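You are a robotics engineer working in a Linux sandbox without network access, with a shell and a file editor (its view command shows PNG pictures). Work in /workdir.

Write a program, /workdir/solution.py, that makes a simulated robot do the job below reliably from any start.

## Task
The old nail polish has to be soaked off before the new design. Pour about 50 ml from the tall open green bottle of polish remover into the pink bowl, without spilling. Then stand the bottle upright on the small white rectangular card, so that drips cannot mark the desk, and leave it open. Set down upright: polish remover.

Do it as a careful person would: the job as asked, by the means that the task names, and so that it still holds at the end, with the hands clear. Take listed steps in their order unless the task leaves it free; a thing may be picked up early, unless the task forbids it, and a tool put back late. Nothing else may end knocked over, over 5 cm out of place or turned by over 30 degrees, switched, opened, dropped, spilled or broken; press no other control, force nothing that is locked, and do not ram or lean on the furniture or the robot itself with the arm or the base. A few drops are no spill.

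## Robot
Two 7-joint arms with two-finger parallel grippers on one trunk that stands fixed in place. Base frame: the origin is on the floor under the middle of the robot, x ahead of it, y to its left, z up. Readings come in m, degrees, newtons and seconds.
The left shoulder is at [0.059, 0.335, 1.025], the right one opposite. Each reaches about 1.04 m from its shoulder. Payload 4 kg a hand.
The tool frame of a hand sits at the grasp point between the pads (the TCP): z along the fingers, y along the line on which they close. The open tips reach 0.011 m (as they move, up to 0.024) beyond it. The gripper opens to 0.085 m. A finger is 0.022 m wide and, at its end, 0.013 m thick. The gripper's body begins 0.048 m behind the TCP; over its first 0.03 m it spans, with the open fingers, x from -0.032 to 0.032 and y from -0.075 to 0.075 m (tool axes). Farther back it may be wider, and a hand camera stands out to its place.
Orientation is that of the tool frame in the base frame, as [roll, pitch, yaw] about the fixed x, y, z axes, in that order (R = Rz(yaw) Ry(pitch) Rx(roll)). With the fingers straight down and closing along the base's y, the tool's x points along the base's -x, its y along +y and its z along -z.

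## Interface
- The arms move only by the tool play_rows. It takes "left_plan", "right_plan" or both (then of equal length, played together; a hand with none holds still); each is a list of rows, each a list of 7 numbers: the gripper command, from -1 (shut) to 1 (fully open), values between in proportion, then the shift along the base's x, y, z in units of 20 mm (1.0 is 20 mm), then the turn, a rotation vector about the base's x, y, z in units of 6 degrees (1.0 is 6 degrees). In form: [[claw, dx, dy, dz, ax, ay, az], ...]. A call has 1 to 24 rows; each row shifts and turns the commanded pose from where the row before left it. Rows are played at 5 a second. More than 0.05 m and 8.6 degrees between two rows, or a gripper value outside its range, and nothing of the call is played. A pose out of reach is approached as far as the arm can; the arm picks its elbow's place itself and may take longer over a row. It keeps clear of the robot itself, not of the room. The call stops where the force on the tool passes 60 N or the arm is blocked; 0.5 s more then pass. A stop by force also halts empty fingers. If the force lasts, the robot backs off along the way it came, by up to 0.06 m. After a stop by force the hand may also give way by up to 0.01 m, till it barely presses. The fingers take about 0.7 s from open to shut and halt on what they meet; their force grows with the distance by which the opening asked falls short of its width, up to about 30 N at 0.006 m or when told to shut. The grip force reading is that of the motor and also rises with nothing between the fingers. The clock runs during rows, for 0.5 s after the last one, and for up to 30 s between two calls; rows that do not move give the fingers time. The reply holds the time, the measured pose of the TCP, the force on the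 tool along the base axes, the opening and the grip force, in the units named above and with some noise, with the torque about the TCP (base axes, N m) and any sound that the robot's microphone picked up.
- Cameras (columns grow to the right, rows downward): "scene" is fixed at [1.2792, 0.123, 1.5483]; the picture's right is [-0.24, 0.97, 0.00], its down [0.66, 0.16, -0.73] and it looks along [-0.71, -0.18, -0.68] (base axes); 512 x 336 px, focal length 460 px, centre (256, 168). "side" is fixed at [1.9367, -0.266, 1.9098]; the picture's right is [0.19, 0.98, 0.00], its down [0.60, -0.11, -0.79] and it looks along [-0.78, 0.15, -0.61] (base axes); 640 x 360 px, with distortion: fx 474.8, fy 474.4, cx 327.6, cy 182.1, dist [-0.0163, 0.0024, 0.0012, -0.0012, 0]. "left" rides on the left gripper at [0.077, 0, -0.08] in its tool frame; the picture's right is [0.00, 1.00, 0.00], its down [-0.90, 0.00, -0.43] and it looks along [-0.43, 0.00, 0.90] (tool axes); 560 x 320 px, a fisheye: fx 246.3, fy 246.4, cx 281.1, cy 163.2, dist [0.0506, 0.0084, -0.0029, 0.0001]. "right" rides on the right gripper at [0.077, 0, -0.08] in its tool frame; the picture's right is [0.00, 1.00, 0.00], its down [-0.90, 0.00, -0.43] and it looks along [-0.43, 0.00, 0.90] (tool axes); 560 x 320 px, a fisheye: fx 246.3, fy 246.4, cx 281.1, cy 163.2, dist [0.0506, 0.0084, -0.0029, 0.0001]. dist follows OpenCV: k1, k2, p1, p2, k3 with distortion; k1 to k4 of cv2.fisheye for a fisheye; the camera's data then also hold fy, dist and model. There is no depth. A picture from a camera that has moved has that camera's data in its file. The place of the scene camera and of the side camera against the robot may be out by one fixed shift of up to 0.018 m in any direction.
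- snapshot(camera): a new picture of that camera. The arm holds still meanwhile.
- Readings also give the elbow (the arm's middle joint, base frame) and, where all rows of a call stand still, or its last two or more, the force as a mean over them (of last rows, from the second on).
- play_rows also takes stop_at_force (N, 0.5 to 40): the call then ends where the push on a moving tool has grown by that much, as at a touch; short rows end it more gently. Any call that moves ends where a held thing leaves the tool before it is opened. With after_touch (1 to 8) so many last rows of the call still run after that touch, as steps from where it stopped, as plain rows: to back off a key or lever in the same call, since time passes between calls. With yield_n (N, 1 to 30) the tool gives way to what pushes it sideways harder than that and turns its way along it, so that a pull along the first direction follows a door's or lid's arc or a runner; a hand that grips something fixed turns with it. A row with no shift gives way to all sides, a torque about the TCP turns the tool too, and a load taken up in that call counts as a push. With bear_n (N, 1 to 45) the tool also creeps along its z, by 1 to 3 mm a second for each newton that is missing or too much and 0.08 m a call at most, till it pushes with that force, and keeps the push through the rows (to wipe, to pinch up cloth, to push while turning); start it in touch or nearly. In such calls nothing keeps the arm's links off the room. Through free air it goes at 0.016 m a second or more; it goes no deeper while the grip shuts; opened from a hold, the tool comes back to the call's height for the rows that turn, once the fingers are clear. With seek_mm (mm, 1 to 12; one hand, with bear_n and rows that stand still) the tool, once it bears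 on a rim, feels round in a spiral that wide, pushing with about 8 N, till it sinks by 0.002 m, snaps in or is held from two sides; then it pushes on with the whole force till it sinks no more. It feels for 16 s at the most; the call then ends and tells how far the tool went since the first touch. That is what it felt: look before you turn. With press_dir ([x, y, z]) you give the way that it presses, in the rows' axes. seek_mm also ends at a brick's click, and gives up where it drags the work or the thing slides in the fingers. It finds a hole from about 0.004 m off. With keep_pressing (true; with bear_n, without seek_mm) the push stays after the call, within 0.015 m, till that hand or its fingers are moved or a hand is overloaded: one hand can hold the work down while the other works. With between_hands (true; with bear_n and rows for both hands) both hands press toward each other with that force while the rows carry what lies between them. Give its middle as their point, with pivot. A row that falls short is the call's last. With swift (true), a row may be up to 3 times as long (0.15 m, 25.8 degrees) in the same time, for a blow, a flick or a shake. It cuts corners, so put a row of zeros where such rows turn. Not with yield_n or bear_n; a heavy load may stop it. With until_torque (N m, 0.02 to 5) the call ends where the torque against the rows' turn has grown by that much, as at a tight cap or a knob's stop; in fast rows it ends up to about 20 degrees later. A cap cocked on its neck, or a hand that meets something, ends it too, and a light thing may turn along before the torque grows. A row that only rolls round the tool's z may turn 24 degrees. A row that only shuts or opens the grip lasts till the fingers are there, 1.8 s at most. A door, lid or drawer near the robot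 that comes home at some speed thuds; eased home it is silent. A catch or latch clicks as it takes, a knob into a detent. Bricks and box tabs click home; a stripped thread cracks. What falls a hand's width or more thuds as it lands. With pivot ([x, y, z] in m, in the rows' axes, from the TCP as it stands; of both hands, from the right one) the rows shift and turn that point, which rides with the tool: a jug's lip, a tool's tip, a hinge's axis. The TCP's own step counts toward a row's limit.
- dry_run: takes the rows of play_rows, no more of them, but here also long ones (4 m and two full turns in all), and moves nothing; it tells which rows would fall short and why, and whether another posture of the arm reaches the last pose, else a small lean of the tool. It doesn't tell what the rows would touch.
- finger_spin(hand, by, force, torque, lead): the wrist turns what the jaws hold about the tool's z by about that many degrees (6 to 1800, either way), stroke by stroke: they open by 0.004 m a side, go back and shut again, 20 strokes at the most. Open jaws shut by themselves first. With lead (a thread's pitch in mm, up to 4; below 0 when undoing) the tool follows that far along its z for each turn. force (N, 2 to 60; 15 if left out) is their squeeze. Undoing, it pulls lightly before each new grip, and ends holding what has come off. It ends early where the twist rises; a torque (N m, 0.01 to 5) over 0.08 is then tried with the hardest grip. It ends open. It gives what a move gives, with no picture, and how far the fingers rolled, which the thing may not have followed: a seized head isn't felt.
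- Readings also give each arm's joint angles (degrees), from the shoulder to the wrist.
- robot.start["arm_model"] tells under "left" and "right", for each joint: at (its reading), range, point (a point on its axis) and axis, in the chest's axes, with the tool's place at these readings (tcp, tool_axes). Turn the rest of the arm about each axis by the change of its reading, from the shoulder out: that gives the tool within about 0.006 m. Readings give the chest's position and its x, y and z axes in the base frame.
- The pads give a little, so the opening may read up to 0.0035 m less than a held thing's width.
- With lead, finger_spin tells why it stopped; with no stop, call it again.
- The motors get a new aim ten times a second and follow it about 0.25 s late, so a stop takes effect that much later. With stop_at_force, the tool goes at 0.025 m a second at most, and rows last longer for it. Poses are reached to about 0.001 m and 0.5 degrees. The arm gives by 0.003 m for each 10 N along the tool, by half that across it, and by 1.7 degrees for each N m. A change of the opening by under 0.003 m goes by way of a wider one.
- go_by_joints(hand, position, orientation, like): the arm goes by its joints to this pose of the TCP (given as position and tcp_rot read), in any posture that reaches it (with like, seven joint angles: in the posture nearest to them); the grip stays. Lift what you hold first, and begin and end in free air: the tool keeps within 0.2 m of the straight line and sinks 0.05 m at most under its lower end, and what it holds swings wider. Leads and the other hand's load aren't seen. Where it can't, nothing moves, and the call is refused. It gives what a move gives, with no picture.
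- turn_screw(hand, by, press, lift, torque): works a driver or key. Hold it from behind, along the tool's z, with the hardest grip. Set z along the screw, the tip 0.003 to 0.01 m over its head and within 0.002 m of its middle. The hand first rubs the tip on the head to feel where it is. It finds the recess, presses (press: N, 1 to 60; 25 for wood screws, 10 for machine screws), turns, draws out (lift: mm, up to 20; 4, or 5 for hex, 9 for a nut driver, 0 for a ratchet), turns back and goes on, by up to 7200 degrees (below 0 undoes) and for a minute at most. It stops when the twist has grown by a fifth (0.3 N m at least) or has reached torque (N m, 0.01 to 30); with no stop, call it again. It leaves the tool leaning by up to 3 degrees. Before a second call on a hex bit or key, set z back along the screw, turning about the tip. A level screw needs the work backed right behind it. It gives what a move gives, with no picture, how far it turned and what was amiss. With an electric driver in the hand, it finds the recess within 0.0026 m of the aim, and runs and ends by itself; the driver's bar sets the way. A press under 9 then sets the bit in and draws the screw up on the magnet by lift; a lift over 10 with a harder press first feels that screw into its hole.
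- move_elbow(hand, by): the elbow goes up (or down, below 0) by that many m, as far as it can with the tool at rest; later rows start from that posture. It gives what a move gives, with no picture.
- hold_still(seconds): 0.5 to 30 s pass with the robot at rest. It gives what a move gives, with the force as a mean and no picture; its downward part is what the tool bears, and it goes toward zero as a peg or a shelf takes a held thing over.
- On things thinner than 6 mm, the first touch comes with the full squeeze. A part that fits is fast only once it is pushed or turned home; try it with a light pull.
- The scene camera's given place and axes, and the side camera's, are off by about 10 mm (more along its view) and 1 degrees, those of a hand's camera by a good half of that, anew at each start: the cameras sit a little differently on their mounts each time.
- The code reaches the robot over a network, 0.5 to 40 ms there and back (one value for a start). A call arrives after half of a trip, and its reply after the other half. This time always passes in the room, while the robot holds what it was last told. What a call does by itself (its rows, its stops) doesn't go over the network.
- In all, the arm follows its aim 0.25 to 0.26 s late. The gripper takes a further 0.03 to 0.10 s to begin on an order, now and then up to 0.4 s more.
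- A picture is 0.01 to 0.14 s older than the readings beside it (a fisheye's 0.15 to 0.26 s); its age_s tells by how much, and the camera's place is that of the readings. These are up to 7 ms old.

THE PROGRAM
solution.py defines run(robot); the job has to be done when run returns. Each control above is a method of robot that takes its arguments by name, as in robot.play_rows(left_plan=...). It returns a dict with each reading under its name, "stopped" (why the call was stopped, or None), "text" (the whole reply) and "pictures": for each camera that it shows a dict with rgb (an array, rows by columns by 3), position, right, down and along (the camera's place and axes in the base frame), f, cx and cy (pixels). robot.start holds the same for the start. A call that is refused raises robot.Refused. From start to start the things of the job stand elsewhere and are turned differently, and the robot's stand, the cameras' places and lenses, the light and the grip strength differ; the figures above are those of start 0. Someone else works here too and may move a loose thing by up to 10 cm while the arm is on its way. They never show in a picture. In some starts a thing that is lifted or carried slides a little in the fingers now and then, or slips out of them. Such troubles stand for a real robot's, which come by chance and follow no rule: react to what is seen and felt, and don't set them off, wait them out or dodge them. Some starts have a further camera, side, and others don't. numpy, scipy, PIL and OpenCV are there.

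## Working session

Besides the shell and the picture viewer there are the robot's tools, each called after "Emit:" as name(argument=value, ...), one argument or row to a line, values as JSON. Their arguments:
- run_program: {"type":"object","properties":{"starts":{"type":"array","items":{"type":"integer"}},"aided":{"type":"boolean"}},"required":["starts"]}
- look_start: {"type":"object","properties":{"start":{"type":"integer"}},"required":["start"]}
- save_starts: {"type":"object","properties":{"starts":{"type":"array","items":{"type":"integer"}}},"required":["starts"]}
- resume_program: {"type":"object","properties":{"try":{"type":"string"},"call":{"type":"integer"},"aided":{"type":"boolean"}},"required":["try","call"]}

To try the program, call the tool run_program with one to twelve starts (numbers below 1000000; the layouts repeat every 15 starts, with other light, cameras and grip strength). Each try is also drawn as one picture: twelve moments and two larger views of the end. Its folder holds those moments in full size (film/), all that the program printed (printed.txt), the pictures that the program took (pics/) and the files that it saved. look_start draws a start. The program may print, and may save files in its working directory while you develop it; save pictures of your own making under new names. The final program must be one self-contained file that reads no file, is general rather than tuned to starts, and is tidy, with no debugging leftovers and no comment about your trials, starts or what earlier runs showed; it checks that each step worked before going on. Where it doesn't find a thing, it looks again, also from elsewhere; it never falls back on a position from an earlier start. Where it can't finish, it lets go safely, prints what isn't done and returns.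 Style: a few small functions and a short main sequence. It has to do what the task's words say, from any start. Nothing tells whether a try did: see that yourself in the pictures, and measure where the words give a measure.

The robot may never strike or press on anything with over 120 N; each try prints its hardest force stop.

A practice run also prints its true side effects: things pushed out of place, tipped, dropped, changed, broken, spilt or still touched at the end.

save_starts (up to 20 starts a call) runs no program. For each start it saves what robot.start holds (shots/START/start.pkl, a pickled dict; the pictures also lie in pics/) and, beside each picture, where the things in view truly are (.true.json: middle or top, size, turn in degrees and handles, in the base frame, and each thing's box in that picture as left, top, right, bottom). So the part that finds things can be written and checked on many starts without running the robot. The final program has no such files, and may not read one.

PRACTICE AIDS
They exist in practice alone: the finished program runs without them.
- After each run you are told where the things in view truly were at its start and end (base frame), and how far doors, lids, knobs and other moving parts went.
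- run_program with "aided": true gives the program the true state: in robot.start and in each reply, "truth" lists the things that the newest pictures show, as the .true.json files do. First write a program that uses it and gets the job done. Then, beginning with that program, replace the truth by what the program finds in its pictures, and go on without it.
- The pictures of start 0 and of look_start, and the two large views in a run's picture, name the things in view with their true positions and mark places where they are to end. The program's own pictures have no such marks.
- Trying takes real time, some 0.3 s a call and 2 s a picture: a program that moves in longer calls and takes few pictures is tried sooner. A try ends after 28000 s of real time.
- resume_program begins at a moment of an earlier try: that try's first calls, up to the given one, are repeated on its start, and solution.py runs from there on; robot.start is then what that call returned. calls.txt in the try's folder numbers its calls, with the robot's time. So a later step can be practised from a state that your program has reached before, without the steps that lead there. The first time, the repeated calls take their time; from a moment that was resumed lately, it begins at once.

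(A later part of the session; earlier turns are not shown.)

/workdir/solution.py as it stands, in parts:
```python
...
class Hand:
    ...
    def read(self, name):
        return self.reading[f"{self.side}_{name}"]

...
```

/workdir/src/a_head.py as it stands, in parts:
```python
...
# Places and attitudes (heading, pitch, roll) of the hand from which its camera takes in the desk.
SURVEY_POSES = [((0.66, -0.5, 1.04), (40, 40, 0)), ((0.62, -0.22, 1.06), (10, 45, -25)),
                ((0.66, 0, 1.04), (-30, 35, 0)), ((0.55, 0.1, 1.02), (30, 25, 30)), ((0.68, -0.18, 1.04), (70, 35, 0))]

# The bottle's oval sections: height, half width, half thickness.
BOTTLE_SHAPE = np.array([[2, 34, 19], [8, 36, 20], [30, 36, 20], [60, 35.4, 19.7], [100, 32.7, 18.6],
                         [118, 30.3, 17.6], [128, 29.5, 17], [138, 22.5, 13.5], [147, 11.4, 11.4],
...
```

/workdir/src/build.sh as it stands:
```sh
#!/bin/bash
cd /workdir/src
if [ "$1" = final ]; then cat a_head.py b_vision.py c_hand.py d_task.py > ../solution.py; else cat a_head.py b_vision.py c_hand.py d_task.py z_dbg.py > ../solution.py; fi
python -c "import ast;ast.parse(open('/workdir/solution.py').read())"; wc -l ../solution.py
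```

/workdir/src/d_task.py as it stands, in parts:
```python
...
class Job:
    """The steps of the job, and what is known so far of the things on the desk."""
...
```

Emit:
run_program(
  starts=[105,107,108,101,100,112,113,114],
  aided=true,
)

```text
start 105: the program ran to its end; ended at 41 s after 15 calls; force stops 0; side effects: none; picture: runs/019_start105/film.png
truly, at the start (base frame, m): polish remover bottle middle [0.714, -0.136, 0.832], turned -94.0 degrees; soaking bowl middle [0.64, 0.3, 0.773], turned -90.0 degrees; colour test card middle [0.832, -0.325, 0.75], turned -83.0 degrees; top coat brush cap middle [0.678, -0.207, 0.79], turned 170.0 degrees; mobile phone middle [0.645, -0.225, 0.756], turned -172.0 degrees; top coat bottle middle [0.678, -0.207, 0.78], turned 170.0 degrees; remover cap middle [0.61, -0.06, 0.759], turned -90.0 degrees; dotting tool middle [0.652, -0.092, 0.753], turned 65.0 degrees; red glitter pot lid middle [0.729, -0.188, 0.763], turned -90.0 degrees; used cotton swab middle [0.674, -0.104, 0.753], turned 75.0 degrees; cotton ball middle [0.754, -0.18, 0.764]; white polish brush cap middle [0.738, -0.06, 0.792], turned 180.0 degrees; cotton wad middle [0.618, 0.0, 0.757]; white polish bottle middle [0.738, -0.06, 0.775], turned 180.0 degrees; coral polish brush cap middle [0.735, -0.002, 0.791], turned 180.0 degrees; liner brush middle [0.696, -0.017, 0.753], turned 120.0 degrees
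truly, at the end (base frame, m): polish remover bottle middle [0.714, -0.136, 0.832], turned -94.0 degrees; soaking bowl middle [0.64, 0.3, 0.773], turned -90.0 degrees; colour test card middle [0.832, -0.325, 0.75], turned -83.0 degrees; top coat brush cap middle [0.678, -0.207, 0.79], turned 170.0 degrees; top coat bottle middle [0.678, -0.207, 0.78], turned 170.0 degrees; mobile phone middle [0.645, -0.225, 0.756], turned -172.0 degrees; red glitter pot lid middle [0.729, -0.188, 0.763], turned -90.0 degrees; cotton ball middle [0.754, -0.18, 0.764]; dotting tool middle [0.652, -0.092, 0.753], turned 65.0 degrees; used cotton swab middle [0.674, -0.104, 0.753], turned 75.0 degrees; white polish brush cap middle [0.738, -0.06, 0.792], turned 180.0 degrees; remover cap middle [0.61, -0.06, 0.759], turned -90.0 degrees; electric nail file middle [0.605, 0.471, 0.76], turned -90.0 degrees; cotton ball bag middle [0.86, -0.223, 0.778]; white polish bottle middle [0.738, -0.06, 0.775], turned 180.0 degrees; coral polish brush cap middle [0.735, -0.002, 0.791], turned 180.0 degrees
truly, parts that move: fan rotor turns from 0 (shut) to 360 (open) degrees: -0 at the start, -0 to -0 on the way, -0 at the end; fan switch slides from 0 (shut) to 14 (open) mm: 0 at the start, 0 to 0 on the way, 0 at the end; mouse wheel turns from 0 (shut) to 360 (open) degrees: 0 at the start, 0 to 0 on the way, 0 at the end
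Poured 0 ml; the open bottle stands on the card.

start 107: the program ran to its end; ended at 42 s after 15 calls; force stops 0; side effects: none; picture: runs/019_start107/film.png
truly, at the start (base frame, m): polish remover bottle middle [0.681, -0.326, 0.832], turned 102.0 degrees; soaking bowl middle [0.68, 0.28, 0.773], turned 163.0 degrees; colour test card middle [0.929, -0.301, 0.75], turned -91.0 degrees; cotton wad middle [0.668, 0.0, 0.757]; remover cap middle [0.66, -0.06, 0.759], turned -90.0 degrees
truly, at the end (base frame, m): polish remover bottle middle [0.681, -0.326, 0.832], turned 102.0 degrees; soaking bowl middle [0.68, 0.28, 0.773], turned 163.0 degrees; colour test card middle [0.929, -0.301, 0.75], turned -91.0 degrees; top coat brush cap middle [0.728, -0.207, 0.79], turned 170.0 degrees; top coat bottle middle [0.728, -0.207, 0.78], turned 170.0 degrees; mobile phone middle [0.695, -0.225, 0.756], turned -172.0 degrees; red glitter pot lid middle [0.779, -0.188, 0.763], turned -90.0 degrees; dotting tool middle [0.702, -0.092, 0.753], turned 65.0 degrees; cotton ball middle [0.804, -0.18, 0.764]; used cotton swab middle [0.724, -0.104, 0.753], turned 75.0 degrees; remover cap middle [0.66, -0.06, 0.759], turned -90.0 degrees; white polish brush cap middle [0.788, -0.06, 0.792], turned 180.0 degrees; electric file switch middle [0.655, 0.495, 0.772], slid to 0.0 (shut 0.0, open 0.009); white polish bottle middle [0.788, -0.06, 0.775], turned 180.0 degrees; electric nail file middle [0.655, 0.471, 0.76], turned -90.0 degrees; cotton wad middle [0.668, 0.0, 0.757]
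truly, parts that move: dial turns from 0 (shut) to 355 (open) degrees: 0 at the start, 0 to 0 on the way, 0 at the end; electric file switch slides from 0 (shut) to 9 (open) mm: 0 at the start, 0 to 0 on the way, 0 at the end; sanding bit turns from 0 (shut) to 360 (open) degrees: 0 at the start, 0 to 0 on the way, 0 at the end
Poured 0 ml; the open bottle stands on the card.

start 108: the program ran to its end; ended at 40 s after 15 calls; force stops 0; side effects: none; picture: runs/019_start108/film.png
truly, at the start (base frame, m): polish remover bottle middle [0.764, -0.186, 0.832], turned -94.0 degrees; soaking bowl middle [0.69, 0.25, 0.773], turned -90.0 degrees; colour test card middle [0.826, -0.351, 0.75], turned 98.0 degrees; remover cap middle [0.66, -0.11, 0.759], turned -90.0 degrees; top coat brush cap middle [0.728, -0.257, 0.79], turned 170.0 degrees; cotton wad middle [0.668, -0.05, 0.757]; sanding bit middle [0.655, 0.344, 0.76], turned to 0.0 degrees (shut 0.0, open 360.0)
truly, at the end (base frame, m): polish remover bottle middle [0.764, -0.186, 0.832], turned -94.0 degrees; soaking bowl middle [0.69, 0.25, 0.773], turned -90.0 degrees; colour test card middle [0.826, -0.351, 0.75], turned 98.0 degrees; top coat brush cap middle [0.728, -0.257, 0.79], turned 170.0 degrees; top coat bottle middle [0.728, -0.257, 0.78], turned 170.0 degrees; mobile phone middle [0.695, -0.275, 0.756], turned -172.0 degrees; toothpick middle [0.68, -0.159, 0.751], turned 62.0 degrees; dotting tool middle [0.702, -0.142, 0.753], turned 65.0 degrees; red glitter pot lid middle [0.779, -0.238, 0.763], turned -90.0 degrees; remover cap middle [0.66, -0.11, 0.759], turned -90.0 degrees; used cotton swab middle [0.724, -0.154, 0.753], turned 75.0 degrees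; white polish brush cap middle [0.788, -0.11, 0.792], turned 180.0 degrees; cotton ball middle [0.804, -0.23, 0.764]; white polish bottle middle [0.788, -0.11, 0.775], turned 180.0 degrees; cotton wad middle [0.668, -0.05, 0.757]; coral polish brush cap middle [0.785, -0.052, 0.791], turned 180.0 degrees
truly, parts that move: sanding bit turns from 0 (shut) to 360 (open) degrees: 0 at the start, 0 to 0 on the way, 0 at the end; dial turns from 0 (shut) to 355 (open) degrees: 0 at the start, 0 to 0 on the way, 0 at the end; fan rotor turns from 0 (shut) to 360 (open) degrees: -0 at the start, -0 to -0 on the way, -0 at the end; electric file switch slides from 0 (shut) to 9 (open) mm: 0 at the start, 0 to 0 on the way, 0 at the end
Poured 0 ml; the open bottle stands on the card.

start 101: the program ran to its end; ended at 41 s after 15 calls; force stops 0; side effects: none; picture: runs/019_start101/film.png
truly, at the start (base frame, m): polish remover bottle middle [0.782, -0.348, 0.832], turned 9.0 degrees; soaking bowl middle [0.656, 0.188, 0.773], turned -92.0 degrees; colour test card middle [0.617, -0.362, 0.75], turned -18.0 degrees; base coat brush cap middle [0.745, 0.083, 0.794], turned -174.0 degrees; red polish brush cap middle [0.737, 0.007, 0.796], turned -165.0 degrees; cotton wad middle [0.618, -0.05, 0.757]; clear palette dish middle [0.682, 0.039, 0.756], turned 161.0 degrees; coral polish brush cap middle [0.735, -0.052, 0.791], turned 180.0 degrees; base coat bottle middle [0.745, 0.083, 0.778], turned -174.0 degrees; remover cap middle [0.61, -0.11, 0.759], turned -90.0 degrees; red polish bottle middle [0.737, 0.007, 0.775], turned -165.0 degrees; silver glitter pot lid middle [0.75, 0.041, 0.764], turned -90.0 degrees; white polish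 brush cap middle [0.738, -0.11, 0.792], turned 180.0 degrees; coral polish bottle middle [0.735, -0.052, 0.776], turned 180.0 degrees; liner brush middle [0.696, -0.067, 0.753], turned 120.0 degrees; white polish bottle middle [0.738, -0.11, 0.775], turned 180.0 degrees
truly, at the end (base frame, m): polish remover bottle middle [0.782, -0.348, 0.832], turned 9.0 degrees; soaking bowl middle [0.656, 0.188, 0.773], turned -92.0 degrees; colour test card middle [0.617, -0.362, 0.75], turned -18.0 degrees; top coat brush cap middle [0.678, -0.257, 0.79], turned 170.0 degrees; top coat bottle middle [0.678, -0.257, 0.78], turned 170.0 degrees; mobile phone middle [0.645, -0.275, 0.756], turned -172.0 degrees; red glitter pot lid middle [0.729, -0.238, 0.763], turned -90.0 degrees; white polish brush cap middle [0.738, -0.11, 0.792], turned 180.0 degrees; dotting tool middle [0.652, -0.142, 0.753], turned 65.0 degrees; cotton ball middle [0.754, -0.23, 0.764]; used cotton swab middle [0.674, -0.154, 0.753], turned 75.0 degrees; remover cap middle [0.61, -0.11, 0.759], turned -90.0 degrees; white polish bottle middle [0.738, -0.11, 0.775], turned 180.0 degrees; coral polish brush cap middle [0.735, -0.052, 0.791], turned 180.0 degrees; cotton wad middle [0.618, -0.05, 0.757]; liner brush middle [0.696, -0.067, 0.753], turned 120.0 degrees
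truly, parts that move: fan rotor turns from 0 (shut) to 360 (open) degrees: -0 at the start, -0 to -0 on the way, -0 at the end; fan switch slides from 0 (shut) to 14 (open) mm: 0 at the start, 0 to 0 on the way, 0 at the end; electric file switch slides from 0 (shut) to 9 (open) mm: 0 at the start, 0 to 0 on the way, 0 at the end; sanding bit turns from 0 (shut) to 360 (open) degrees: 0 at the start, 0 to 0 on the way, 0 at the end; mouse wheel turns from 0 (shut) to 360 (open) degrees: 0 at the start, 0 to 0 on the way, 0 at the end
Poured 0 ml; the open bottle stands on the card.

start 100: the program ran to its end; ended at 40 s after 15 calls; force stops 0; side effects: none; picture: runs/019_start100/film.png
truly, at the start (base frame, m): polish remover bottle middle [0.874, -0.301, 0.832], turned -94.0 degrees; soaking bowl middle [0.668, 0.244, 0.773], turned 2.0 degrees; colour test card middle [0.679, -0.326, 0.75], turned 13.0 degrees; top coat brush cap middle [0.678, -0.207, 0.79], turned 170.0 degrees; cotton wad middle [0.618, 0.0, 0.757]; mobile phone middle [0.645, -0.225, 0.756], turned -172.0 degrees; top coat bottle middle [0.678, -0.207, 0.78], turned 170.0 degrees; remover cap middle [0.61, -0.06, 0.759], turned -90.0 degrees; red polish brush cap middle [0.737, 0.057, 0.796], turned -165.0 degrees; clear palette dish middle [0.682, 0.089, 0.756], turned 161.0 degrees; coral polish brush cap middle [0.735, -0.002, 0.791], turned 180.0 degrees; base coat brush cap middle [0.745, 0.133, 0.794], turned -174.0 degrees; dotting tool middle [0.652, -0.092, 0.753], turned 65.0 degrees; white polish brush cap middle [0.738, -0.06, 0.792], turned 180.0 degrees; red glitter pot lid middle [0.729, -0.188, 0.763], turned -90.0 degrees; red polish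 bottle middle [0.737, 0.057, 0.775], turned -165.0 degrees
truly, at the end (base frame, m): polish remover bottle middle [0.874, -0.301, 0.832], turned -94.0 degrees; soaking bowl middle [0.668, 0.244, 0.773], turned 2.0 degrees; colour test card middle [0.679, -0.326, 0.75], turned 13.0 degrees; top coat brush cap middle [0.678, -0.207, 0.79], turned 170.0 degrees; top coat bottle middle [0.678, -0.207, 0.78], turned 170.0 degrees; mobile phone middle [0.645, -0.225, 0.756], turned -172.0 degrees; red glitter pot lid middle [0.729, -0.188, 0.763], turned -90.0 degrees; cotton ball middle [0.754, -0.18, 0.764]; dotting tool middle [0.652, -0.092, 0.753], turned 65.0 degrees; used cotton swab middle [0.674, -0.104, 0.753], turned 75.0 degrees; white polish brush cap middle [0.738, -0.06, 0.792], turned 180.0 degrees; remover cap middle [0.61, -0.06, 0.759], turned -90.0 degrees; electric nail file middle [0.605, 0.471, 0.76], turned -90.0 degrees; cotton ball bag middle [0.86, -0.223, 0.778]; white polish bottle middle [0.738, -0.06, 0.775], turned 180.0 degrees; coral polish brush cap middle [0.735, -0.002, 0.791], turned 180.0 degrees
truly, parts that move: fan rotor turns from 0 (shut) to 360 (open) degrees: -0 at the start, -0 to -0 on the way, -0 at the end; fan switch slides from 0 (shut) to 14 (open) mm: 0 at the start, 0 to 0 on the way, 0 at the end; sanding bit turns from 0 (shut) to 360 (open) degrees: 0 at the start, 0 to 0 on the way, 0 at the end; mouse wheel turns from 0 (shut) to 360 (open) degrees: 0 at the start, 0 to 0 on the way, 0 at the end
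Poured 0 ml; the open bottle stands on the card.

start 112: the program ran to its end; ended at 41 s after 15 calls; force stops 0; side effects: none; picture: runs/019_start112/film.png
truly, at the start (base frame, m): polish remover bottle middle [0.764, -0.136, 0.832], turned -94.0 degrees; soaking bowl middle [0.69, 0.3, 0.773], turned -90.0 degrees; colour test card middle [0.914, -0.314, 0.75], turned 150.0 degrees; top coat brush cap middle [0.728, -0.207, 0.79], turned 170.0 degrees; mobile phone middle [0.695, -0.225, 0.756], turned -172.0 degrees; top coat bottle middle [0.728, -0.207, 0.78], turned 170.0 degrees; remover cap middle [0.66, -0.06, 0.759], turned -90.0 degrees; dotting tool middle [0.702, -0.092, 0.753], turned 65.0 degrees; used cotton swab middle [0.724, -0.104, 0.753], turned 75.0 degrees; cotton wad middle [0.668, 0.0, 0.757]; red glitter pot lid middle [0.779, -0.188, 0.763], turned -90.0 degrees; white polish brush cap middle [0.788, -0.06, 0.792], turned 180.0 degrees; clear palette dish middle [0.732, 0.089, 0.756], turned 161.0 degrees; cotton ball middle [0.804, -0.18, 0.764]; base coat brush cap middle [0.795, 0.133, 0.794], turned -174.0 degrees; red polish brush cap middle [0.787, 0.057, 0.796], turned -165.0 degrees
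truly, at the end (base frame, m): polish remover bottle middle [0.764, -0.136, 0.832], turned -94.0 degrees; soaking bowl middle [0.69, 0.3, 0.773], turned -90.0 degrees; colour test card middle [0.914, -0.314, 0.75], turned 150.0 degrees; top coat brush cap middle [0.728, -0.207, 0.79], turned 170.0 degrees; top coat bottle middle [0.728, -0.207, 0.78], turned 170.0 degrees; mobile phone middle [0.695, -0.225, 0.756], turned -172.0 degrees; red glitter pot lid middle [0.779, -0.188, 0.763], turned -90.0 degrees; dotting tool middle [0.702, -0.092, 0.753], turned 65.0 degrees; cotton ball middle [0.804, -0.18, 0.764]; remover cap middle [0.66, -0.06, 0.759], turned -90.0 degrees; white polish brush cap middle [0.788, -0.06, 0.792], turned 180.0 degrees; white polish bottle middle [0.788, -0.06, 0.775], turned 180.0 degrees; electric nail file middle [0.655, 0.471, 0.76], turned -90.0 degrees; cotton wad middle [0.668, 0.0, 0.757]; coral polish brush cap middle [0.785, -0.002, 0.791], turned 180.0 degrees; dial middle [0.04, 0.63, 0.908], turned to 0.0 degrees (shut 0.0, open 355.0)
truly, parts that move: dial turns from 0 (shut) to 355 (open) degrees: 0 at the start, 0 to 0 on the way, 0 at the end; sanding bit turns from 0 (shut) to 360 (open) degrees: 0 at the start, 0 to 0 on the way, 0 at the end
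Poured 0 ml; the open bottle stands on the card.

start 113: the program ran to its end; ended at 39 s after 15 calls; force stops 0; side effects: none; picture: runs/019_start113/film.png
truly, at the start (base frame, m): polish remover bottle middle [0.895, -0.328, 0.832], turned -147.0 degrees; soaking bowl middle [0.682, 0.284, 0.773], turned 91.0 degrees; colour test card middle [0.707, -0.329, 0.75], turned 94.0 degrees; top coat brush cap middle [0.728, -0.207, 0.79], turned 170.0 degrees; cotton wad middle [0.668, 0.0, 0.757]; mobile phone middle [0.695, -0.225, 0.756], turned -172.0 degrees; remover cap middle [0.66, -0.06, 0.759], turned -90.0 degrees; top coat bottle middle [0.728, -0.207, 0.78], turned 170.0 degrees
truly, at the end (base frame, m): polish remover bottle middle [0.895, -0.328, 0.832], turned -147.0 degrees; soaking bowl middle [0.682, 0.284, 0.773], turned 91.0 degrees; colour test card middle [0.707, -0.329, 0.75], turned 94.0 degrees; top coat brush cap middle [0.728, -0.207, 0.79], turned 170.0 degrees; top coat bottle middle [0.728, -0.207, 0.78], turned 170.0 degrees; mobile phone middle [0.695, -0.225, 0.756], turned -172.0 degrees; red glitter pot lid middle [0.779, -0.188, 0.763], turned -90.0 degrees; dotting tool middle [0.702, -0.092, 0.753], turned 65.0 degrees; cotton ball middle [0.804, -0.18, 0.764]; used cotton swab middle [0.724, -0.104, 0.753], turned 75.0 degrees; remover cap middle [0.66, -0.06, 0.759], turned -90.0 degrees; white polish brush cap middle [0.788, -0.06, 0.792], turned 180.0 degrees; electric file switch middle [0.655, 0.495, 0.772], slid to 0.0 (shut 0.0, open 0.009); electric nail file middle [0.655, 0.471, 0.76], turned -90.0 degrees; white polish bottle middle [0.788, -0.06, 0.775], turned 180.0 degrees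; cotton wad middle [0.668, 0.0, 0.757]
truly, parts that move: electric file switch slides from 0 (shut) to 9 (open) mm: 0 at the start, 0 to 0 on the way, 0 at the end
Poured 0 ml; the open bottle stands on the card.

start 114: the program ran to its end; ended at 39 s after 15 calls; force stops 0; side effects: none; picture: runs/019_start114/film.png
truly, at the start (base frame, m): polish remover bottle middle [0.714, -0.086, 0.832], turned -94.0 degrees; soaking bowl middle [0.636, 0.276, 0.773], turned 83.0 degrees; colour test card middle [0.828, -0.269, 0.75], turned 110.0 degrees; top coat brush cap middle [0.678, -0.157, 0.79], turned 170.0 degrees; mobile phone middle [0.645, -0.175, 0.756], turned -172.0 degrees; top coat bottle middle [0.678, -0.157, 0.78], turned 170.0 degrees; cotton wad middle [0.618, 0.05, 0.757]; red glitter pot lid middle [0.729, -0.138, 0.763], turned -90.0 degrees; dotting tool middle [0.652, -0.042, 0.753], turned 65.0 degrees; remover cap middle [0.61, -0.01, 0.759], turned -90.0 degrees; base coat brush cap middle [0.745, 0.183, 0.794], turned -174.0 degrees; used cotton swab middle [0.674, -0.054, 0.753], turned 75.0 degrees; red polish brush cap middle [0.737, 0.107, 0.796], turned -165.0 degrees; clear palette dish middle [0.682, 0.139, 0.756], turned 161.0 degrees; cotton ball middle [0.754, -0.13, 0.764]
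truly, at the end (base frame, m): polish remover bottle middle [0.714, -0.086, 0.832], turned -94.0 degrees; soaking bowl middle [0.636, 0.276, 0.773], turned 83.0 degrees; colour test card middle [0.828, -0.269, 0.75], turned 110.0 degrees; top coat brush cap middle [0.678, -0.157, 0.79], turned 170.0 degrees; top coat bottle middle [0.678, -0.157, 0.78], turned 170.0 degrees; mobile phone middle [0.645, -0.175, 0.756], turned -172.0 degrees; red glitter pot lid middle [0.729, -0.138, 0.763], turned -90.0 degrees; cotton ball middle [0.754, -0.13, 0.764]; electric nail file middle [0.605, 0.521, 0.76], turned -90.0 degrees; dotting tool middle [0.652, -0.042, 0.753], turned 65.0 degrees; used cotton swab middle [0.674, -0.054, 0.753], turned 75.0 degrees; sanding bit middle [0.605, 0.444, 0.76], turned to 0.0 degrees (shut 0.0, open 360.0); white polish brush cap middle [0.739, -0.01, 0.792], turned 180.0 degrees; cotton ball bag middle [0.86, -0.173, 0.778]; remover cap middle [0.61, -0.01, 0.759], turned -90.0 degrees; clean cotton swab middle [0.66, 0.488, 0.753], turned -98.0 degrees
truly, parts that move: sanding bit turns from 0 (shut) to 360 (open) degrees: 0 at the start, 0 to 0 on the way, 0 at the end; fan rotor turns from 0 (shut) to 360 (open) degrees: -0 at the start, -0 to -0 on the way, -0 at the end
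Poured 0 ml; the open bottle stands on the card.
```

```bash
cd /workdir; for d in runs/019_start*; do echo == $d; grep -v "^look" $d/trace.txt | grep -v -e DISPLACED -e FINAL | cut -c1-110; done; grep "^look" runs/019_start105/trace.txt; sed -n 1,15p runs/019_start105/calls.txt | tr '\n' ';'
```

```text
== runs/019_start100
   mount [1.9 0.7 3. ] [0.51 0.16 0.12]
   search bottle 0.69 [ 0.876 -0.301 84.32 ] err [1.6, -0.3, -1.7]
   search card 0.77 [ 0.68  -0.326 13.603] err [1.3, -0.2, 0.6]
   search bowl 0.78 [ 0.67   0.244 -8.442] err [1.8, -0.3, -10.4]
== runs/019_start101
   mount [ -3.1  -1.6 -12.2] [ 0.02 -0.36  0.18]
   search bottle 0.71 [ 0.783 -0.348  8.832] err [0.6, 0.5, -0.2]
   search card 0.76 [  0.617  -0.361 161.898] err [0.2, 0.6, -0.1]
   search bowl 0.82 [ 0.657  0.19  19.298] err [1.5, 1.9, -68.7]
== runs/019_start105
   mount [-1.5 -2.4 -2.9] [ 0.24 -0.21 -0.26]
   search bottle 0.64 [ 0.713 -0.137 88.153] err [-0.9, -1.0, 2.2]
   search card 0.83 [ 0.832 -0.325 97.153] err [-0.0, -0.2, 0.2]
   search bowl 0.77 [ 0.641  0.302 28.893] err [0.8, 1.7, -61.1]
== runs/019_start107
   mount [-1.3 -3.9 -8.3] [-0.37  0.89 -0.63]
   search bottle 0.68 [  0.681  -0.326 104.471] err [-0.1, -0.1, 2.5]
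   search card 0.71 [ 0.928 -0.301 89.168] err [-1.4, -0.3, 0.2]
   search bowl 0.76 [ 0.681  0.281 24.402] err [1.0, 0.9, 41.4]
== runs/019_start108
   mount [ 3.2 -0.9 13.1] [-0.11  0.07 -0.1 ]
   search bottle 0.73 [ 0.763 -0.186 87.973] err [-1.1, -0.1, 2.0]
   search card 0.84 [ 0.826 -0.351 98.045] err [-0.4, 0.3, 0.0]
   search bowl 0.77 [ 0.691  0.252 -0.031] err [0.6, 2.5, 90.0]
== runs/019_start112
   mount [-2.9 -1.7  8.8] [-0.12  0.21  0.03]
   search bottle 0.67 [ 0.763 -0.136 85.233] err [-1.0, 0.2, -0.8]
   search card 0.8 [  0.914  -0.313 150.256] err [0.0, 1.2, 0.3]
   search bowl 0.72 [ 0.691  0.303 -3.872] err [1.2, 3.0, 86.1]
== runs/019_start113
   mount [-0.9  3.3 -5.7] [0.21 0.26 0.21]
   search bottle 0.62 [ 0.893 -0.329 36.255] err [-2.4, -0.7, 3.3]
   search card 0.75 [ 0.705 -0.33  93.847] err [-1.6, -0.7, -0.2]
   search bowl 0.71 [ 0.683  0.284 -2.89 ] err [1.3, 0.4, 86.1]
== runs/019_start114
   mount [ 0.2  0.3 -5.4] [ 0.28  0.04 -0.12]
   search bottle 0.72 [ 0.715 -0.087 84.387] err [0.8, -0.9, -1.6]
   search card 0.83 [  0.829  -0.27  110.237] err [1.0, -0.8, 0.2]
   search bowl 0.78 [ 0.637  0.276 19.198] err [1.4, -0.0, -63.8]
look 1 run/survey/_look 14.0 [ 0.6  -0.28  1.06] [ 23   8  14 129 -22 -17  15] elbow 1.44 gap 0.0851
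look 2 run/survey/_look 18.6 [ 0.66  -0.5    1.041] [-43  36  -9  79 130 -62 -81] elbow 1.37 gap 0.0851
look 3 run/survey/_look 22.2 [ 0.619 -0.221  1.059] [  33   11   26  110  161  -15 -138] elbow 1.44 gap 0.0851
look 4 run/survey/_look 26.0 [ 0.648 -0.064  1.046] [  79   84  123   90  100  -69 -175] elbow 1.06 gap 0.0851
look 5 run/survey/_look 30.0 [0.549 0.099 1.018] [  96   85  114  118   53  -69 -153] elbow 1.06 gap 0.0851
look 6 run/survey/_look 34.1 [ 0.68  -0.179  1.042] [  26   56   77   80   76 -110  -69] elbow 1.25 gap 0.0851
1 4.7 s play_rows;2 6.9 s play_rows;3 14.0 s go_by_joints;4 14.0 s snapshot;5 18.6 s play_rows;6 18.6 s snapshot;7 22.2 s play_rows;8 22.3 s snapshot;9 26.0 s play_rows;10 26.0 s snapshot;11 30.0 s play_rows;12 30.1 s snapshot;13 34.1 s play_rows;14 34.1 s snapshot;15 41.1 s go_by_joints;
```

```bash
cd /workdir; for d in runs/019_start*; do echo == $d; grep "^look" $d/trace.txt | sed -n 3,6p | cut -c24-110; done; for d in $(ls -d runs/016_start* | head -3); do echo == $d; grep "^look" $d/trace.txt | head -4 | cut -c24-110; done
```

```text
== runs/019_start100
 22.9 [ 0.62  -0.218  1.061] [  33   11   24  110  164  -15 -141] elbow 1.44 gap 0.0853
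 25.7 [ 0.648 -0.067  1.047] [  82   80  118   90  105  -64 -175] elbow 1.09 gap 0.0853
 28.9 [0.552 0.1   1.02 ] [  97   78  108  117   54  -62 -147] elbow 1.11 gap 0.0853
 32.9 [ 0.679 -0.179  1.04 ] [  24   52   69   80   81 -104  -68] elbow 1.28 gap 0.0853
== runs/019_start101
 22.1 [ 0.62  -0.221  1.06 ] [  33   11   26  110  161  -16 -138] elbow 1.44 gap 0.0854
 25.7 [ 0.647 -0.069  1.046] [  82   79  116   91  106  -62 -175] elbow 1.1 gap 0.0854
 29.7 [0.552 0.101 1.02 ] [  97   78  107  117   54  -62 -146] elbow 1.11 gap 0.0854
 33.7 [ 0.68  -0.18   1.039] [  24   52   69   80   82 -104  -67] elbow 1.28 gap 0.0854
== runs/019_start105
 22.2 [ 0.619 -0.221  1.059] [  33   11   26  110  161  -15 -138] elbow 1.44 gap 0.0851
 26.0 [ 0.648 -0.064  1.046] [  79   84  123   90  100  -69 -175] elbow 1.06 gap 0.0851
 30.0 [0.549 0.099 1.018] [  96   85  114  118   53  -69 -153] elbow 1.06 gap 0.0851
 34.1 [ 0.68  -0.179  1.042] [  26   56   77   80   76 -110  -69] elbow 1.25 gap 0.0851
== runs/019_start107
 23.1 [ 0.622 -0.22   1.061] [  32   11   24  109  163  -16 -141] elbow 1.44 gap 0.0852
 26.8 [ 0.648 -0.068  1.045] [  81   80  118   90  104  -64 -175] elbow 1.09 gap 0.0852
 30.8 [0.55  0.101 1.021] [  98   79  108  117   54  -62 -148] elbow 1.1 gap 0.0852
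 34.8 [ 0.68 -0.18  1.04] [  24   53   70   80   81 -105  -67] elbow 1.27 gap 0.0852
== runs/019_start108
 21.5 [ 0.621 -0.22   1.061] [  30   11   23  110  162  -16 -139] elbow 1.44 gap 0.0852
 25.0 [ 0.648 -0.067  1.046] [  81   81  119   90  104  -65 -175] elbow 1.09 gap 0.0852
 29.0 [0.55  0.101 1.02 ] [  97   80  109  117   54  -64 -149] elbow 1.09 gap 0.0852
 33.0 [ 0.681 -0.18   1.039] [  24   54   71   80   80 -106  -67] elbow 1.27 gap 0.0852
== runs/019_start112
 22.6 [ 0.623 -0.22   1.062] [  27   11   19  109  163  -16 -140] elbow 1.43 gap 0.0851
 26.4 [ 0.647 -0.062  1.041] [  74   92  135   90   91  -82 -175] elbow 1.01 gap 0.0851
 29.6 [0.55  0.1   1.021] [  94   88  117  117   53  -73 -156] elbow 1.04 gap 0.0851
 33.7 [ 0.68  -0.18   1.042] [  26   60   84   79   70 -115  -71] elbow 1.23 gap 0.0851
== runs/019_start113
 22.4 [ 0.622 -0.218  1.061] [  32   11   24  109  162  -16 -140] elbow 1.44 gap 0.0853
 25.3 [ 0.646 -0.064  1.046] [  81   82  120   90  103  -66 -176] elbow 1.08 gap 0.0853
 28.6 [0.551 0.096 1.021] [  96   80  110  118   53  -66 -148] elbow 1.09 gap 0.0853
 32.7 [ 0.679 -0.179  1.039] [  25   54   72   80   78 -107  -67] elbow 1.26 gap 0.0853
== runs/019_start114
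 21.3 [ 0.621 -0.221  1.061] [  30   11   22  110  161  -15 -138] elbow 1.44 gap 0.0851
 25.0 [ 0.648 -0.067  1.045] [  80   82  120   90  103  -66 -175] elbow 1.08 gap 0.0851
 29.0 [0.55  0.101 1.02 ] [  96   82  111  117   53  -66 -150] elbow 1.08 gap 0.0851
 33.0 [ 0.68  -0.179  1.042] [  26   56   76   80   76 -109  -68] elbow 1.26 gap 0.0851
== runs/016_start29
 14.6 [ 0.6  -0.28  1.06] [ 22   8  13 128 -23 -17  16] elbow 1.44 gap 0.0854
 19.2 [ 0.659 -0.5    1.039] [-43  35  -8  80 129 -62 -80] elbow 1.37 gap 0.0854
 25.6 [ 0.661 -0.     1.04 ] [ 71  51  49  65  19  57 -80] elbow 1.29 gap 0.0854
 29.4 [0.55  0.1   1.021] [ 93  40  65 117  26 -26 -88] elbow 1.34 gap 0.0854
== runs/016_start30
 14.5 [ 0.6  -0.28  1.06] [ 21   8  12 129 -24 -17  17] elbow 1.44 gap 0.0852
 19.1 [ 0.66  -0.499  1.04 ] [-43  36 -10  79 130 -62 -81] elbow 1.37 gap 0.0852
 25.0 [ 6.60e-01 -1.00e-03  1.04e+00] [  36   48  -30   64   78   83 -106] elbow 1.31 g
 28.6 [0.55  0.102 1.019] [  22   34  -40  114  132   46 -162] elbow 1.38 gap 0.0852
== runs/016_start31
 13.7 [ 0.6  -0.28  1.06] [ 22   8  14 128 -24 -16  17] elbow 1.44 gap 0.0854
 18.4 [ 0.659 -0.5    1.04 ] [-43  35  -8  79 129 -62 -80] elbow 1.37 gap 0.0854
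 24.2 [ 6.61e-01 -1.00e-03  1.04e+00] [  36   49  -30   63   78   84 -106] elbow 1.31 g
 28.1 [0.55  0.101 1.02 ] [  20   34  -42  115  132   46 -161] elbow 1.38 gap 0.0854
```

```bash
cd /workdir/src && python - <<'EOF'
p='a_head.py'; s=open(p).read()
a=s.index("SURVEY_POSES ="); b=s.index("\n# The bottle's oval")
s=s[:a]+'''SURVEY_POSES = [((0.66, 0, 1.04), (-30, 30, 0)), ((0.55, 0.1, 1.02), (30, 25, 30)), ((0.68, -0.18, 1.04), (70, 30, 0)),
                ((0.58, -0.32, 1.04), (30, 25, -25)), ((0.66, -0.5, 1.04), (40, 40, 0))]
'''+s[b:]
open(p,'w').write(s)
EOF
./build.sh; cat >> ../solution.py <<'EOF'
Job.pour=lambda self: None
Job.stand_on_card=lambda self: None
EOF
awk 'length>120{print FILENAME": "FNR": "length}' a_head.py d_task.py
```

```text
761 ../solution.py
```

Emit:
run_program(
  starts=[105,110,111,113],
  aided=true,
)

```text
start 105: the program ran to its end; ended at 38 s after 15 calls; force stops 0; side effects: none; picture: runs/020_start105/film.png
truly, at the start (base frame, m): polish remover bottle middle [0.714, -0.136, 0.832], turned -94.0 degrees; soaking bowl middle [0.64, 0.3, 0.773], turned -90.0 degrees; colour test card middle [0.832, -0.325, 0.75], turned -83.0 degrees; top coat brush cap middle [0.678, -0.207, 0.79], turned 170.0 degrees; mobile phone middle [0.645, -0.225, 0.756], turned -172.0 degrees; top coat bottle middle [0.678, -0.207, 0.78], turned 170.0 degrees; remover cap middle [0.61, -0.06, 0.759], turned -90.0 degrees; dotting tool middle [0.652, -0.092, 0.753], turned 65.0 degrees; red glitter pot lid middle [0.729, -0.188, 0.763], turned -90.0 degrees; used cotton swab middle [0.674, -0.104, 0.753], turned 75.0 degrees; cotton ball middle [0.754, -0.18, 0.764]; white polish brush cap middle [0.738, -0.06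, 0.792], turned 180.0 degrees; cotton wad middle [0.618, 0.0, 0.757]; white polish bottle middle [0.738, -0.06, 0.775], turned 180.0 degrees; coral polish brush cap middle [0.735, -0.002, 0.791], turned 180.0 degrees; liner brush middle [0.696, -0.017, 0.753], turned 120.0 degrees
truly, at the end (base frame, m): polish remover bottle middle [0.714, -0.136, 0.832], turned -94.0 degrees; soaking bowl middle [0.64, 0.3, 0.773], turned -90.0 degrees; colour test card middle [0.832, -0.325, 0.75], turned -83.0 degrees; top coat brush cap middle [0.678, -0.207, 0.79], turned 170.0 degrees; top coat bottle middle [0.678, -0.207, 0.78], turned 170.0 degrees; mobile phone middle [0.645, -0.225, 0.756], turned -172.0 degrees; red glitter pot lid middle [0.729, -0.188, 0.763], turned -90.0 degrees; cotton ball middle [0.754, -0.18, 0.764]; dotting tool middle [0.652, -0.092, 0.753], turned 65.0 degrees; used cotton swab middle [0.674, -0.104, 0.753], turned 75.0 degrees; white polish brush cap middle [0.738, -0.06, 0.792], turned 180.0 degrees; remover cap middle [0.61, -0.06, 0.759], turned -90.0 degrees; electric nail file middle [0.605, 0.471, 0.76], turned -90.0 degrees; cotton ball bag middle [0.86, -0.223, 0.778]; white polish bottle middle [0.738, -0.06, 0.775], turned 180.0 degrees; coral polish brush cap middle [0.735, -0.002, 0.791], turned 180.0 degrees
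truly, parts that move: fan rotor turns from 0 (shut) to 360 (open) degrees: -0 at the start, -0 to -0 on the way, -0 at the end; fan switch slides from 0 (shut) to 14 (open) mm: 0 at the start, 0 to 0 on the way, 0 at the end; mouse wheel turns from 0 (shut) to 360 (open) degrees: 0 at the start, 0 to 0 on the way, 0 at the end
Poured 0 ml; the open bottle stands on the card.

start 110: the program ran to its end; ended at 38 s after 15 calls; force stops 0; side effects: none; picture: runs/020_start110/film.png
truly, at the start (base frame, m): polish remover bottle middle [0.814, -0.136, 0.832], turned -94.0 degrees; soaking bowl middle [0.74, 0.3, 0.773], turned -90.0 degrees; colour test card middle [0.854, -0.316, 0.75], turned -90.0 degrees
truly, at the end (base frame, m): polish remover bottle middle [0.814, -0.136, 0.832], turned -94.0 degrees; soaking bowl middle [0.74, 0.3, 0.773], turned -90.0 degrees; colour test card middle [0.854, -0.316, 0.75], turned -90.0 degrees; top coat brush cap middle [0.778, -0.206, 0.79], turned 170.0 degrees; mobile phone middle [0.745, -0.225, 0.756], turned -172.0 degrees; top coat bottle middle [0.778, -0.206, 0.78], turned 170.0 degrees; dial middle [0.09, 0.63, 0.908], turned to 0.0 degrees (shut 0.0, open 355.0); dotting tool middle [0.752, -0.092, 0.753], turned 65.0 degrees; red glitter pot lid middle [0.829, -0.188, 0.763], turned -90.0 degrees; remover cap middle [0.71, -0.06, 0.759], turned -90.0 degrees; kitchen timer middle [0.09, 0.63, 0.877], turned -10.0 degrees; used cotton swab middle [0.774, -0.103, 0.753], turned 75.0 degrees; cotton ball middle [0.854, -0.18, 0.764]; white polish brush cap middle [0.839, -0.06, 0.792], turned 180.0 degrees; cotton wad middle [0.718, 0.0, 0.757]; electric file switch middle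 [0.705, 0.495, 0.772], slid to 0.0 (shut 0.0, open 0.009)
truly, parts that move: dial turns from 0 (shut) to 355 (open) degrees: 0 at the start, 0 to 0 on the way, 0 at the end; electric file switch slides from 0 (shut) to 9 (open) mm: 0 at the start, 0 to 0 on the way, 0 at the end
Poured 0 ml; the open bottle stands on the card.

start 111: the program ran to its end; ended at 38 s after 15 calls; force stops 0; side effects: none; picture: runs/020_start111/film.png
truly, at the start (base frame, m): polish remover bottle middle [0.869, -0.262, 0.832], turned 94.0 degrees; soaking bowl middle [0.629, 0.322, 0.773], turned 109.0 degrees; colour test card middle [0.766, -0.274, 0.75], turned -38.0 degrees; cotton wad middle [0.618, 0.05, 0.757]; remover cap middle [0.61, -0.01, 0.759], turned -90.0 degrees; base coat brush cap middle [0.745, 0.183, 0.794], turned -174.0 degrees; red polish brush cap middle [0.737, 0.107, 0.796], turned -165.0 degrees; clear palette dish middle [0.682, 0.139, 0.756], turned 161.0 degrees; top coat brush cap middle [0.678, -0.156, 0.79], turned 170.0 degrees; coral polish brush cap middle [0.735, 0.048, 0.791], turned 180.0 degrees; mobile phone middle [0.645, -0.175, 0.756], turned -172.0 degrees; top coat bottle middle [0.678, -0.156, 0.78], turned 170.0 degrees; base coat bottle middle [0.745, 0.183, 0.778], turned -174.0 degrees; red polish bottle middle [0.737, 0.107, 0.775], turned -165.0 degrees
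truly, at the end (base frame, m): polish remover bottle middle [0.869, -0.262, 0.832], turned 94.0 degrees; soaking bowl middle [0.629, 0.322, 0.773], turned 109.0 degrees; colour test card middle [0.766, -0.274, 0.75], turned -38.0 degrees; top coat brush cap middle [0.678, -0.156, 0.79], turned 170.0 degrees; top coat bottle middle [0.678, -0.156, 0.78], turned 170.0 degrees; mobile phone middle [0.645, -0.175, 0.756], turned -172.0 degrees; red glitter pot lid middle [0.729, -0.138, 0.763], turned -90.0 degrees; cotton ball middle [0.754, -0.13, 0.764]; electric nail file middle [0.605, 0.521, 0.76], turned -90.0 degrees; dotting tool middle [0.652, -0.042, 0.753], turned 65.0 degrees; used cotton swab middle [0.674, -0.053, 0.753], turned 75.0 degrees; sanding bit middle [0.605, 0.444, 0.76], turned to 0.0 degrees (shut 0.0, open 360.0); white polish brush cap middle [0.739, -0.01, 0.792], turned 180.0 degrees; cotton ball bag middle [0.86, -0.173, 0.778]; remover cap middle [0.61, -0.01, 0.759], turned -90.0 degrees; clean cotton swab middle [0.66, 0.488, 0.753], turned -98.0 degrees
truly, parts that move: sanding bit turns from 0 (shut) to 360 (open) degrees: 0 at the start, 0 to 0 on the way, 0 at the end; fan rotor turns from 0 (shut) to 360 (open) degrees: -0 at the start, -0 to -0 on the way, -0 at the end
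Poured 0 ml; the open bottle stands on the card.

start 113: the program ran to its end; ended at 38 s after 15 calls; force stops 0; side effects: none; picture: runs/020_start113/film.png
truly, at the start (base frame, m): polish remover bottle middle [0.895, -0.328, 0.832], turned -147.0 degrees; soaking bowl middle [0.682, 0.284, 0.773], turned 91.0 degrees; colour test card middle [0.707, -0.329, 0.75], turned 94.0 degrees; top coat brush cap middle [0.728, -0.207, 0.79], turned 170.0 degrees; cotton wad middle [0.668, 0.0, 0.757]; mobile phone middle [0.695, -0.225, 0.756], turned -172.0 degrees; remover cap middle [0.66, -0.06, 0.759], turned -90.0 degrees; top coat bottle middle [0.728, -0.207, 0.78], turned 170.0 degrees
truly, at the end (base frame, m): polish remover bottle middle [0.895, -0.328, 0.832], turned -147.0 degrees; soaking bowl middle [0.682, 0.284, 0.773], turned 91.0 degrees; colour test card middle [0.707, -0.329, 0.75], turned 94.0 degrees; top coat brush cap middle [0.728, -0.207, 0.79], turned 170.0 degrees; top coat bottle middle [0.728, -0.207, 0.78], turned 170.0 degrees; mobile phone middle [0.695, -0.225, 0.756], turned -172.0 degrees; red glitter pot lid middle [0.779, -0.188, 0.763], turned -90.0 degrees; dotting tool middle [0.702, -0.092, 0.753], turned 65.0 degrees; cotton ball middle [0.804, -0.18, 0.764]; used cotton swab middle [0.724, -0.104, 0.753], turned 75.0 degrees; remover cap middle [0.66, -0.06, 0.759], turned -90.0 degrees; white polish brush cap middle [0.788, -0.06, 0.792], turned 180.0 degrees; electric file switch middle [0.655, 0.495, 0.772], slid to 0.0 (shut 0.0, open 0.009); electric nail file middle [0.655, 0.471, 0.76], turned -90.0 degrees; white polish bottle middle [0.788, -0.06, 0.775], turned 180.0 degrees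; cotton wad middle [0.668, 0.0, 0.757]
truly, parts that move: electric file switch slides from 0 (shut) to 9 (open) mm: 0 at the start, 0 to 0 on the way, 0 at the end; dial turns from 0 (shut) to 355 (open) degrees: 0 at the start, 0 to 0 on the way, 0 at the end
Poured 0 ml; the open bottle stands on the card.
```

```bash
cd /workdir; for d in runs/020_start*; do echo == $d; grep "^look" $d/trace.txt | cut -c24-110;  grep -v "^look" $d/trace.txt | grep -v -e DISPLACED -e FINAL | cut -c1-110; done; cat runs/020_start105/calls.txt | tr '\n' ';'
```

```text
== runs/020_start105
 14.1 [ 0.6   -0.281  1.06 ] [ 21   8  12 128 -25 -17  18] elbow 1.44 gap 0.0851
 17.9 [ 0.66  -0.     1.041] [  59   46   15   68 -126  -65   77] elbow 1.32 gap 0.0851
 21.9 [0.55  0.1   1.019] [ 52  27   3 116 -35 -31  -8] elbow 1.4 gap 0.0851
 26.3 [ 0.68  -0.179  1.041] [ -43   78 -102   79   46   53   40] elbow 1.12 gap 0.0851
 29.3 [ 0.58  -0.32   1.038] [-74  36 -70 126  66 -15   8] elbow 1.37 gap 0.0851
 32.4 [ 0.66  -0.5    1.042] [-71  69 -96  78  43  57  36] elbow 1.18 gap 0.0851
   mount [-1.7 -3.3 -3.2] [ 0.16 -0.21 -0.3 ]
   search bottle 0.67 [ 0.714 -0.136 85.66 ] err [0.3, -0.5, -0.3]
   search card 0.8 [ 0.832 -0.325 97.643] err [0.2, -0.1, 0.6]
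   search bowl 0.77 [ 0.641  0.302 25.954] err [1.0, 2.0, -64.0]
== runs/020_start110
 13.6 [ 0.6  -0.28  1.06] [ 21   8  12 128 -23 -17  17] elbow 1.44 gap 0.0852
 17.5 [6.600e-01 1.000e-03 1.041e+00] [  59   46   15   67 -126  -66   78] elbow 1.31 g
 21.4 [0.549 0.099 1.02 ] [ 51  27   1 116 -35 -31  -8] elbow 1.4 gap 0.0852
 25.8 [ 0.682 -0.18   1.04 ] [ -43   79 -102   79   46   53   40] elbow 1.11 gap 0.0852
 28.8 [ 0.58  -0.319  1.039] [-74  36 -70 126  65 -14   8] elbow 1.37 gap 0.0852
 31.8 [ 0.66 -0.5   1.04] [-71  69 -96  78  42  57  37] elbow 1.18 gap 0.0852
   mount [-4.6 -2.3 13. ] [-0.46 -0.22  0.28]
   search bottle 0.63 [ 0.813 -0.137 85.3  ] err [-1.3, -0.9, -0.7]
   search card 0.76 [ 0.853 -0.316 89.595] err [-1.4, 0.1, -0.4]
   search bowl 0.66 [  0.741   0.3   -22.126] err [0.8, -0.1, 67.9]
== runs/020_start111
 13.4 [ 0.6  -0.28  1.06] [ 23   8  14 128 -23 -16  16] elbow 1.44 gap 0.0851
 17.3 [6.600e-01 1.000e-03 1.041e+00] [  59   46   15   67 -126  -66   78] elbow 1.31 g
 21.2 [0.55  0.1   1.019] [ 51  27   2 116 -35 -32  -8] elbow 1.4 gap 0.0851
 25.6 [ 0.681 -0.182  1.041] [ -43   79 -102   78   46   54   39] elbow 1.11 gap 0.0851
 28.7 [ 0.58  -0.317  1.038] [-73  34 -67 126  64 -18   9] elbow 1.38 gap 0.0851
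 32.0 [ 0.659 -0.501  1.041] [ -71   72 -101   78   49   60   33] elbow 1.16 gap 0.0851
   mount [-0.9  5.1 -1.3] [-0.31  0.63 -0.38]
   search bottle 0.68 [ 0.869 -0.262 92.373] err [-0.2, -0.2, -1.6]
   search card 0.79 [  0.766  -0.273 141.674] err [0.1, 0.6, -0.3]
   search bowl 0.71 [ 0.631  0.323 10.791] err [1.7, 1.5, 81.8]
== runs/020_start113
 14.2 [ 0.6  -0.28  1.06] [ 22   8  14 129 -22 -17  15] elbow 1.44 gap 0.0853
 18.0 [ 0.66 -0.    1.04] [  59   46   15   67 -126  -66   78] elbow 1.32 gap 0.0853
 22.0 [0.55  0.1   1.022] [ 52  27   3 116 -34 -30 -10] elbow 1.4 gap 0.0853
 26.4 [ 0.678 -0.181  1.039] [ -44   79 -102   80   47   53   39] elbow 1.11 gap 0.0853
 29.5 [ 0.582 -0.319  1.04 ] [-74  36 -70 125  66 -15   8] elbow 1.37 gap 0.0853
 32.6 [ 0.659 -0.499  1.038] [-71  70 -97  78  44  57  36] elbow 1.17 gap 0.0853
   mount [-0.9  3.2 -4.3] [0.2  0.25 0.13]
   search bottle 0.59 [ 0.895 -0.329 29.682] err [-0.4, -0.7, -3.3]
   search card 0.79 [ 0.706 -0.33  94.213] err [-1.3, -0.8, 0.2]
   search bowl 0.73 [ 0.683  0.285 -4.65 ] err [0.8, 0.6, 84.4]
1 4.8 s play_rows;2 6.9 s play_rows;3 14.1 s go_by_joints;4 14.1 s snapshot;5 17.9 s play_rows;6 17.9 s snapshot;7 21.9 s play_rows;8 21.9 s snapshot;9 26.3 s play_rows;10 26.3 s snapshot;11 29.3 s play_rows;12 29.3 s snapshot;13 32.4 s play_rows;14 32.4 s snapshot;15 38.2 s go_by_joints;
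```

```bash
cd /workdir/src && ./build.sh final && awk 'length>120{print FILENAME": "FNR": "length}' ../solution.py; grep -n -e "open(" -e pickle -e truth ../solution.py; tail -5 ../solution.py
```

```text
703 ../solution.py
        print(f"Not done: {trouble}. Poured {job.poured:.0f} of {WANTED_ML} ml; the bottle is not on the card.")
        try:
            job.give_up()
        except (Trouble, robot.Refused) as trouble:
            print(f"The bottle could not be put back: {trouble}.")
```

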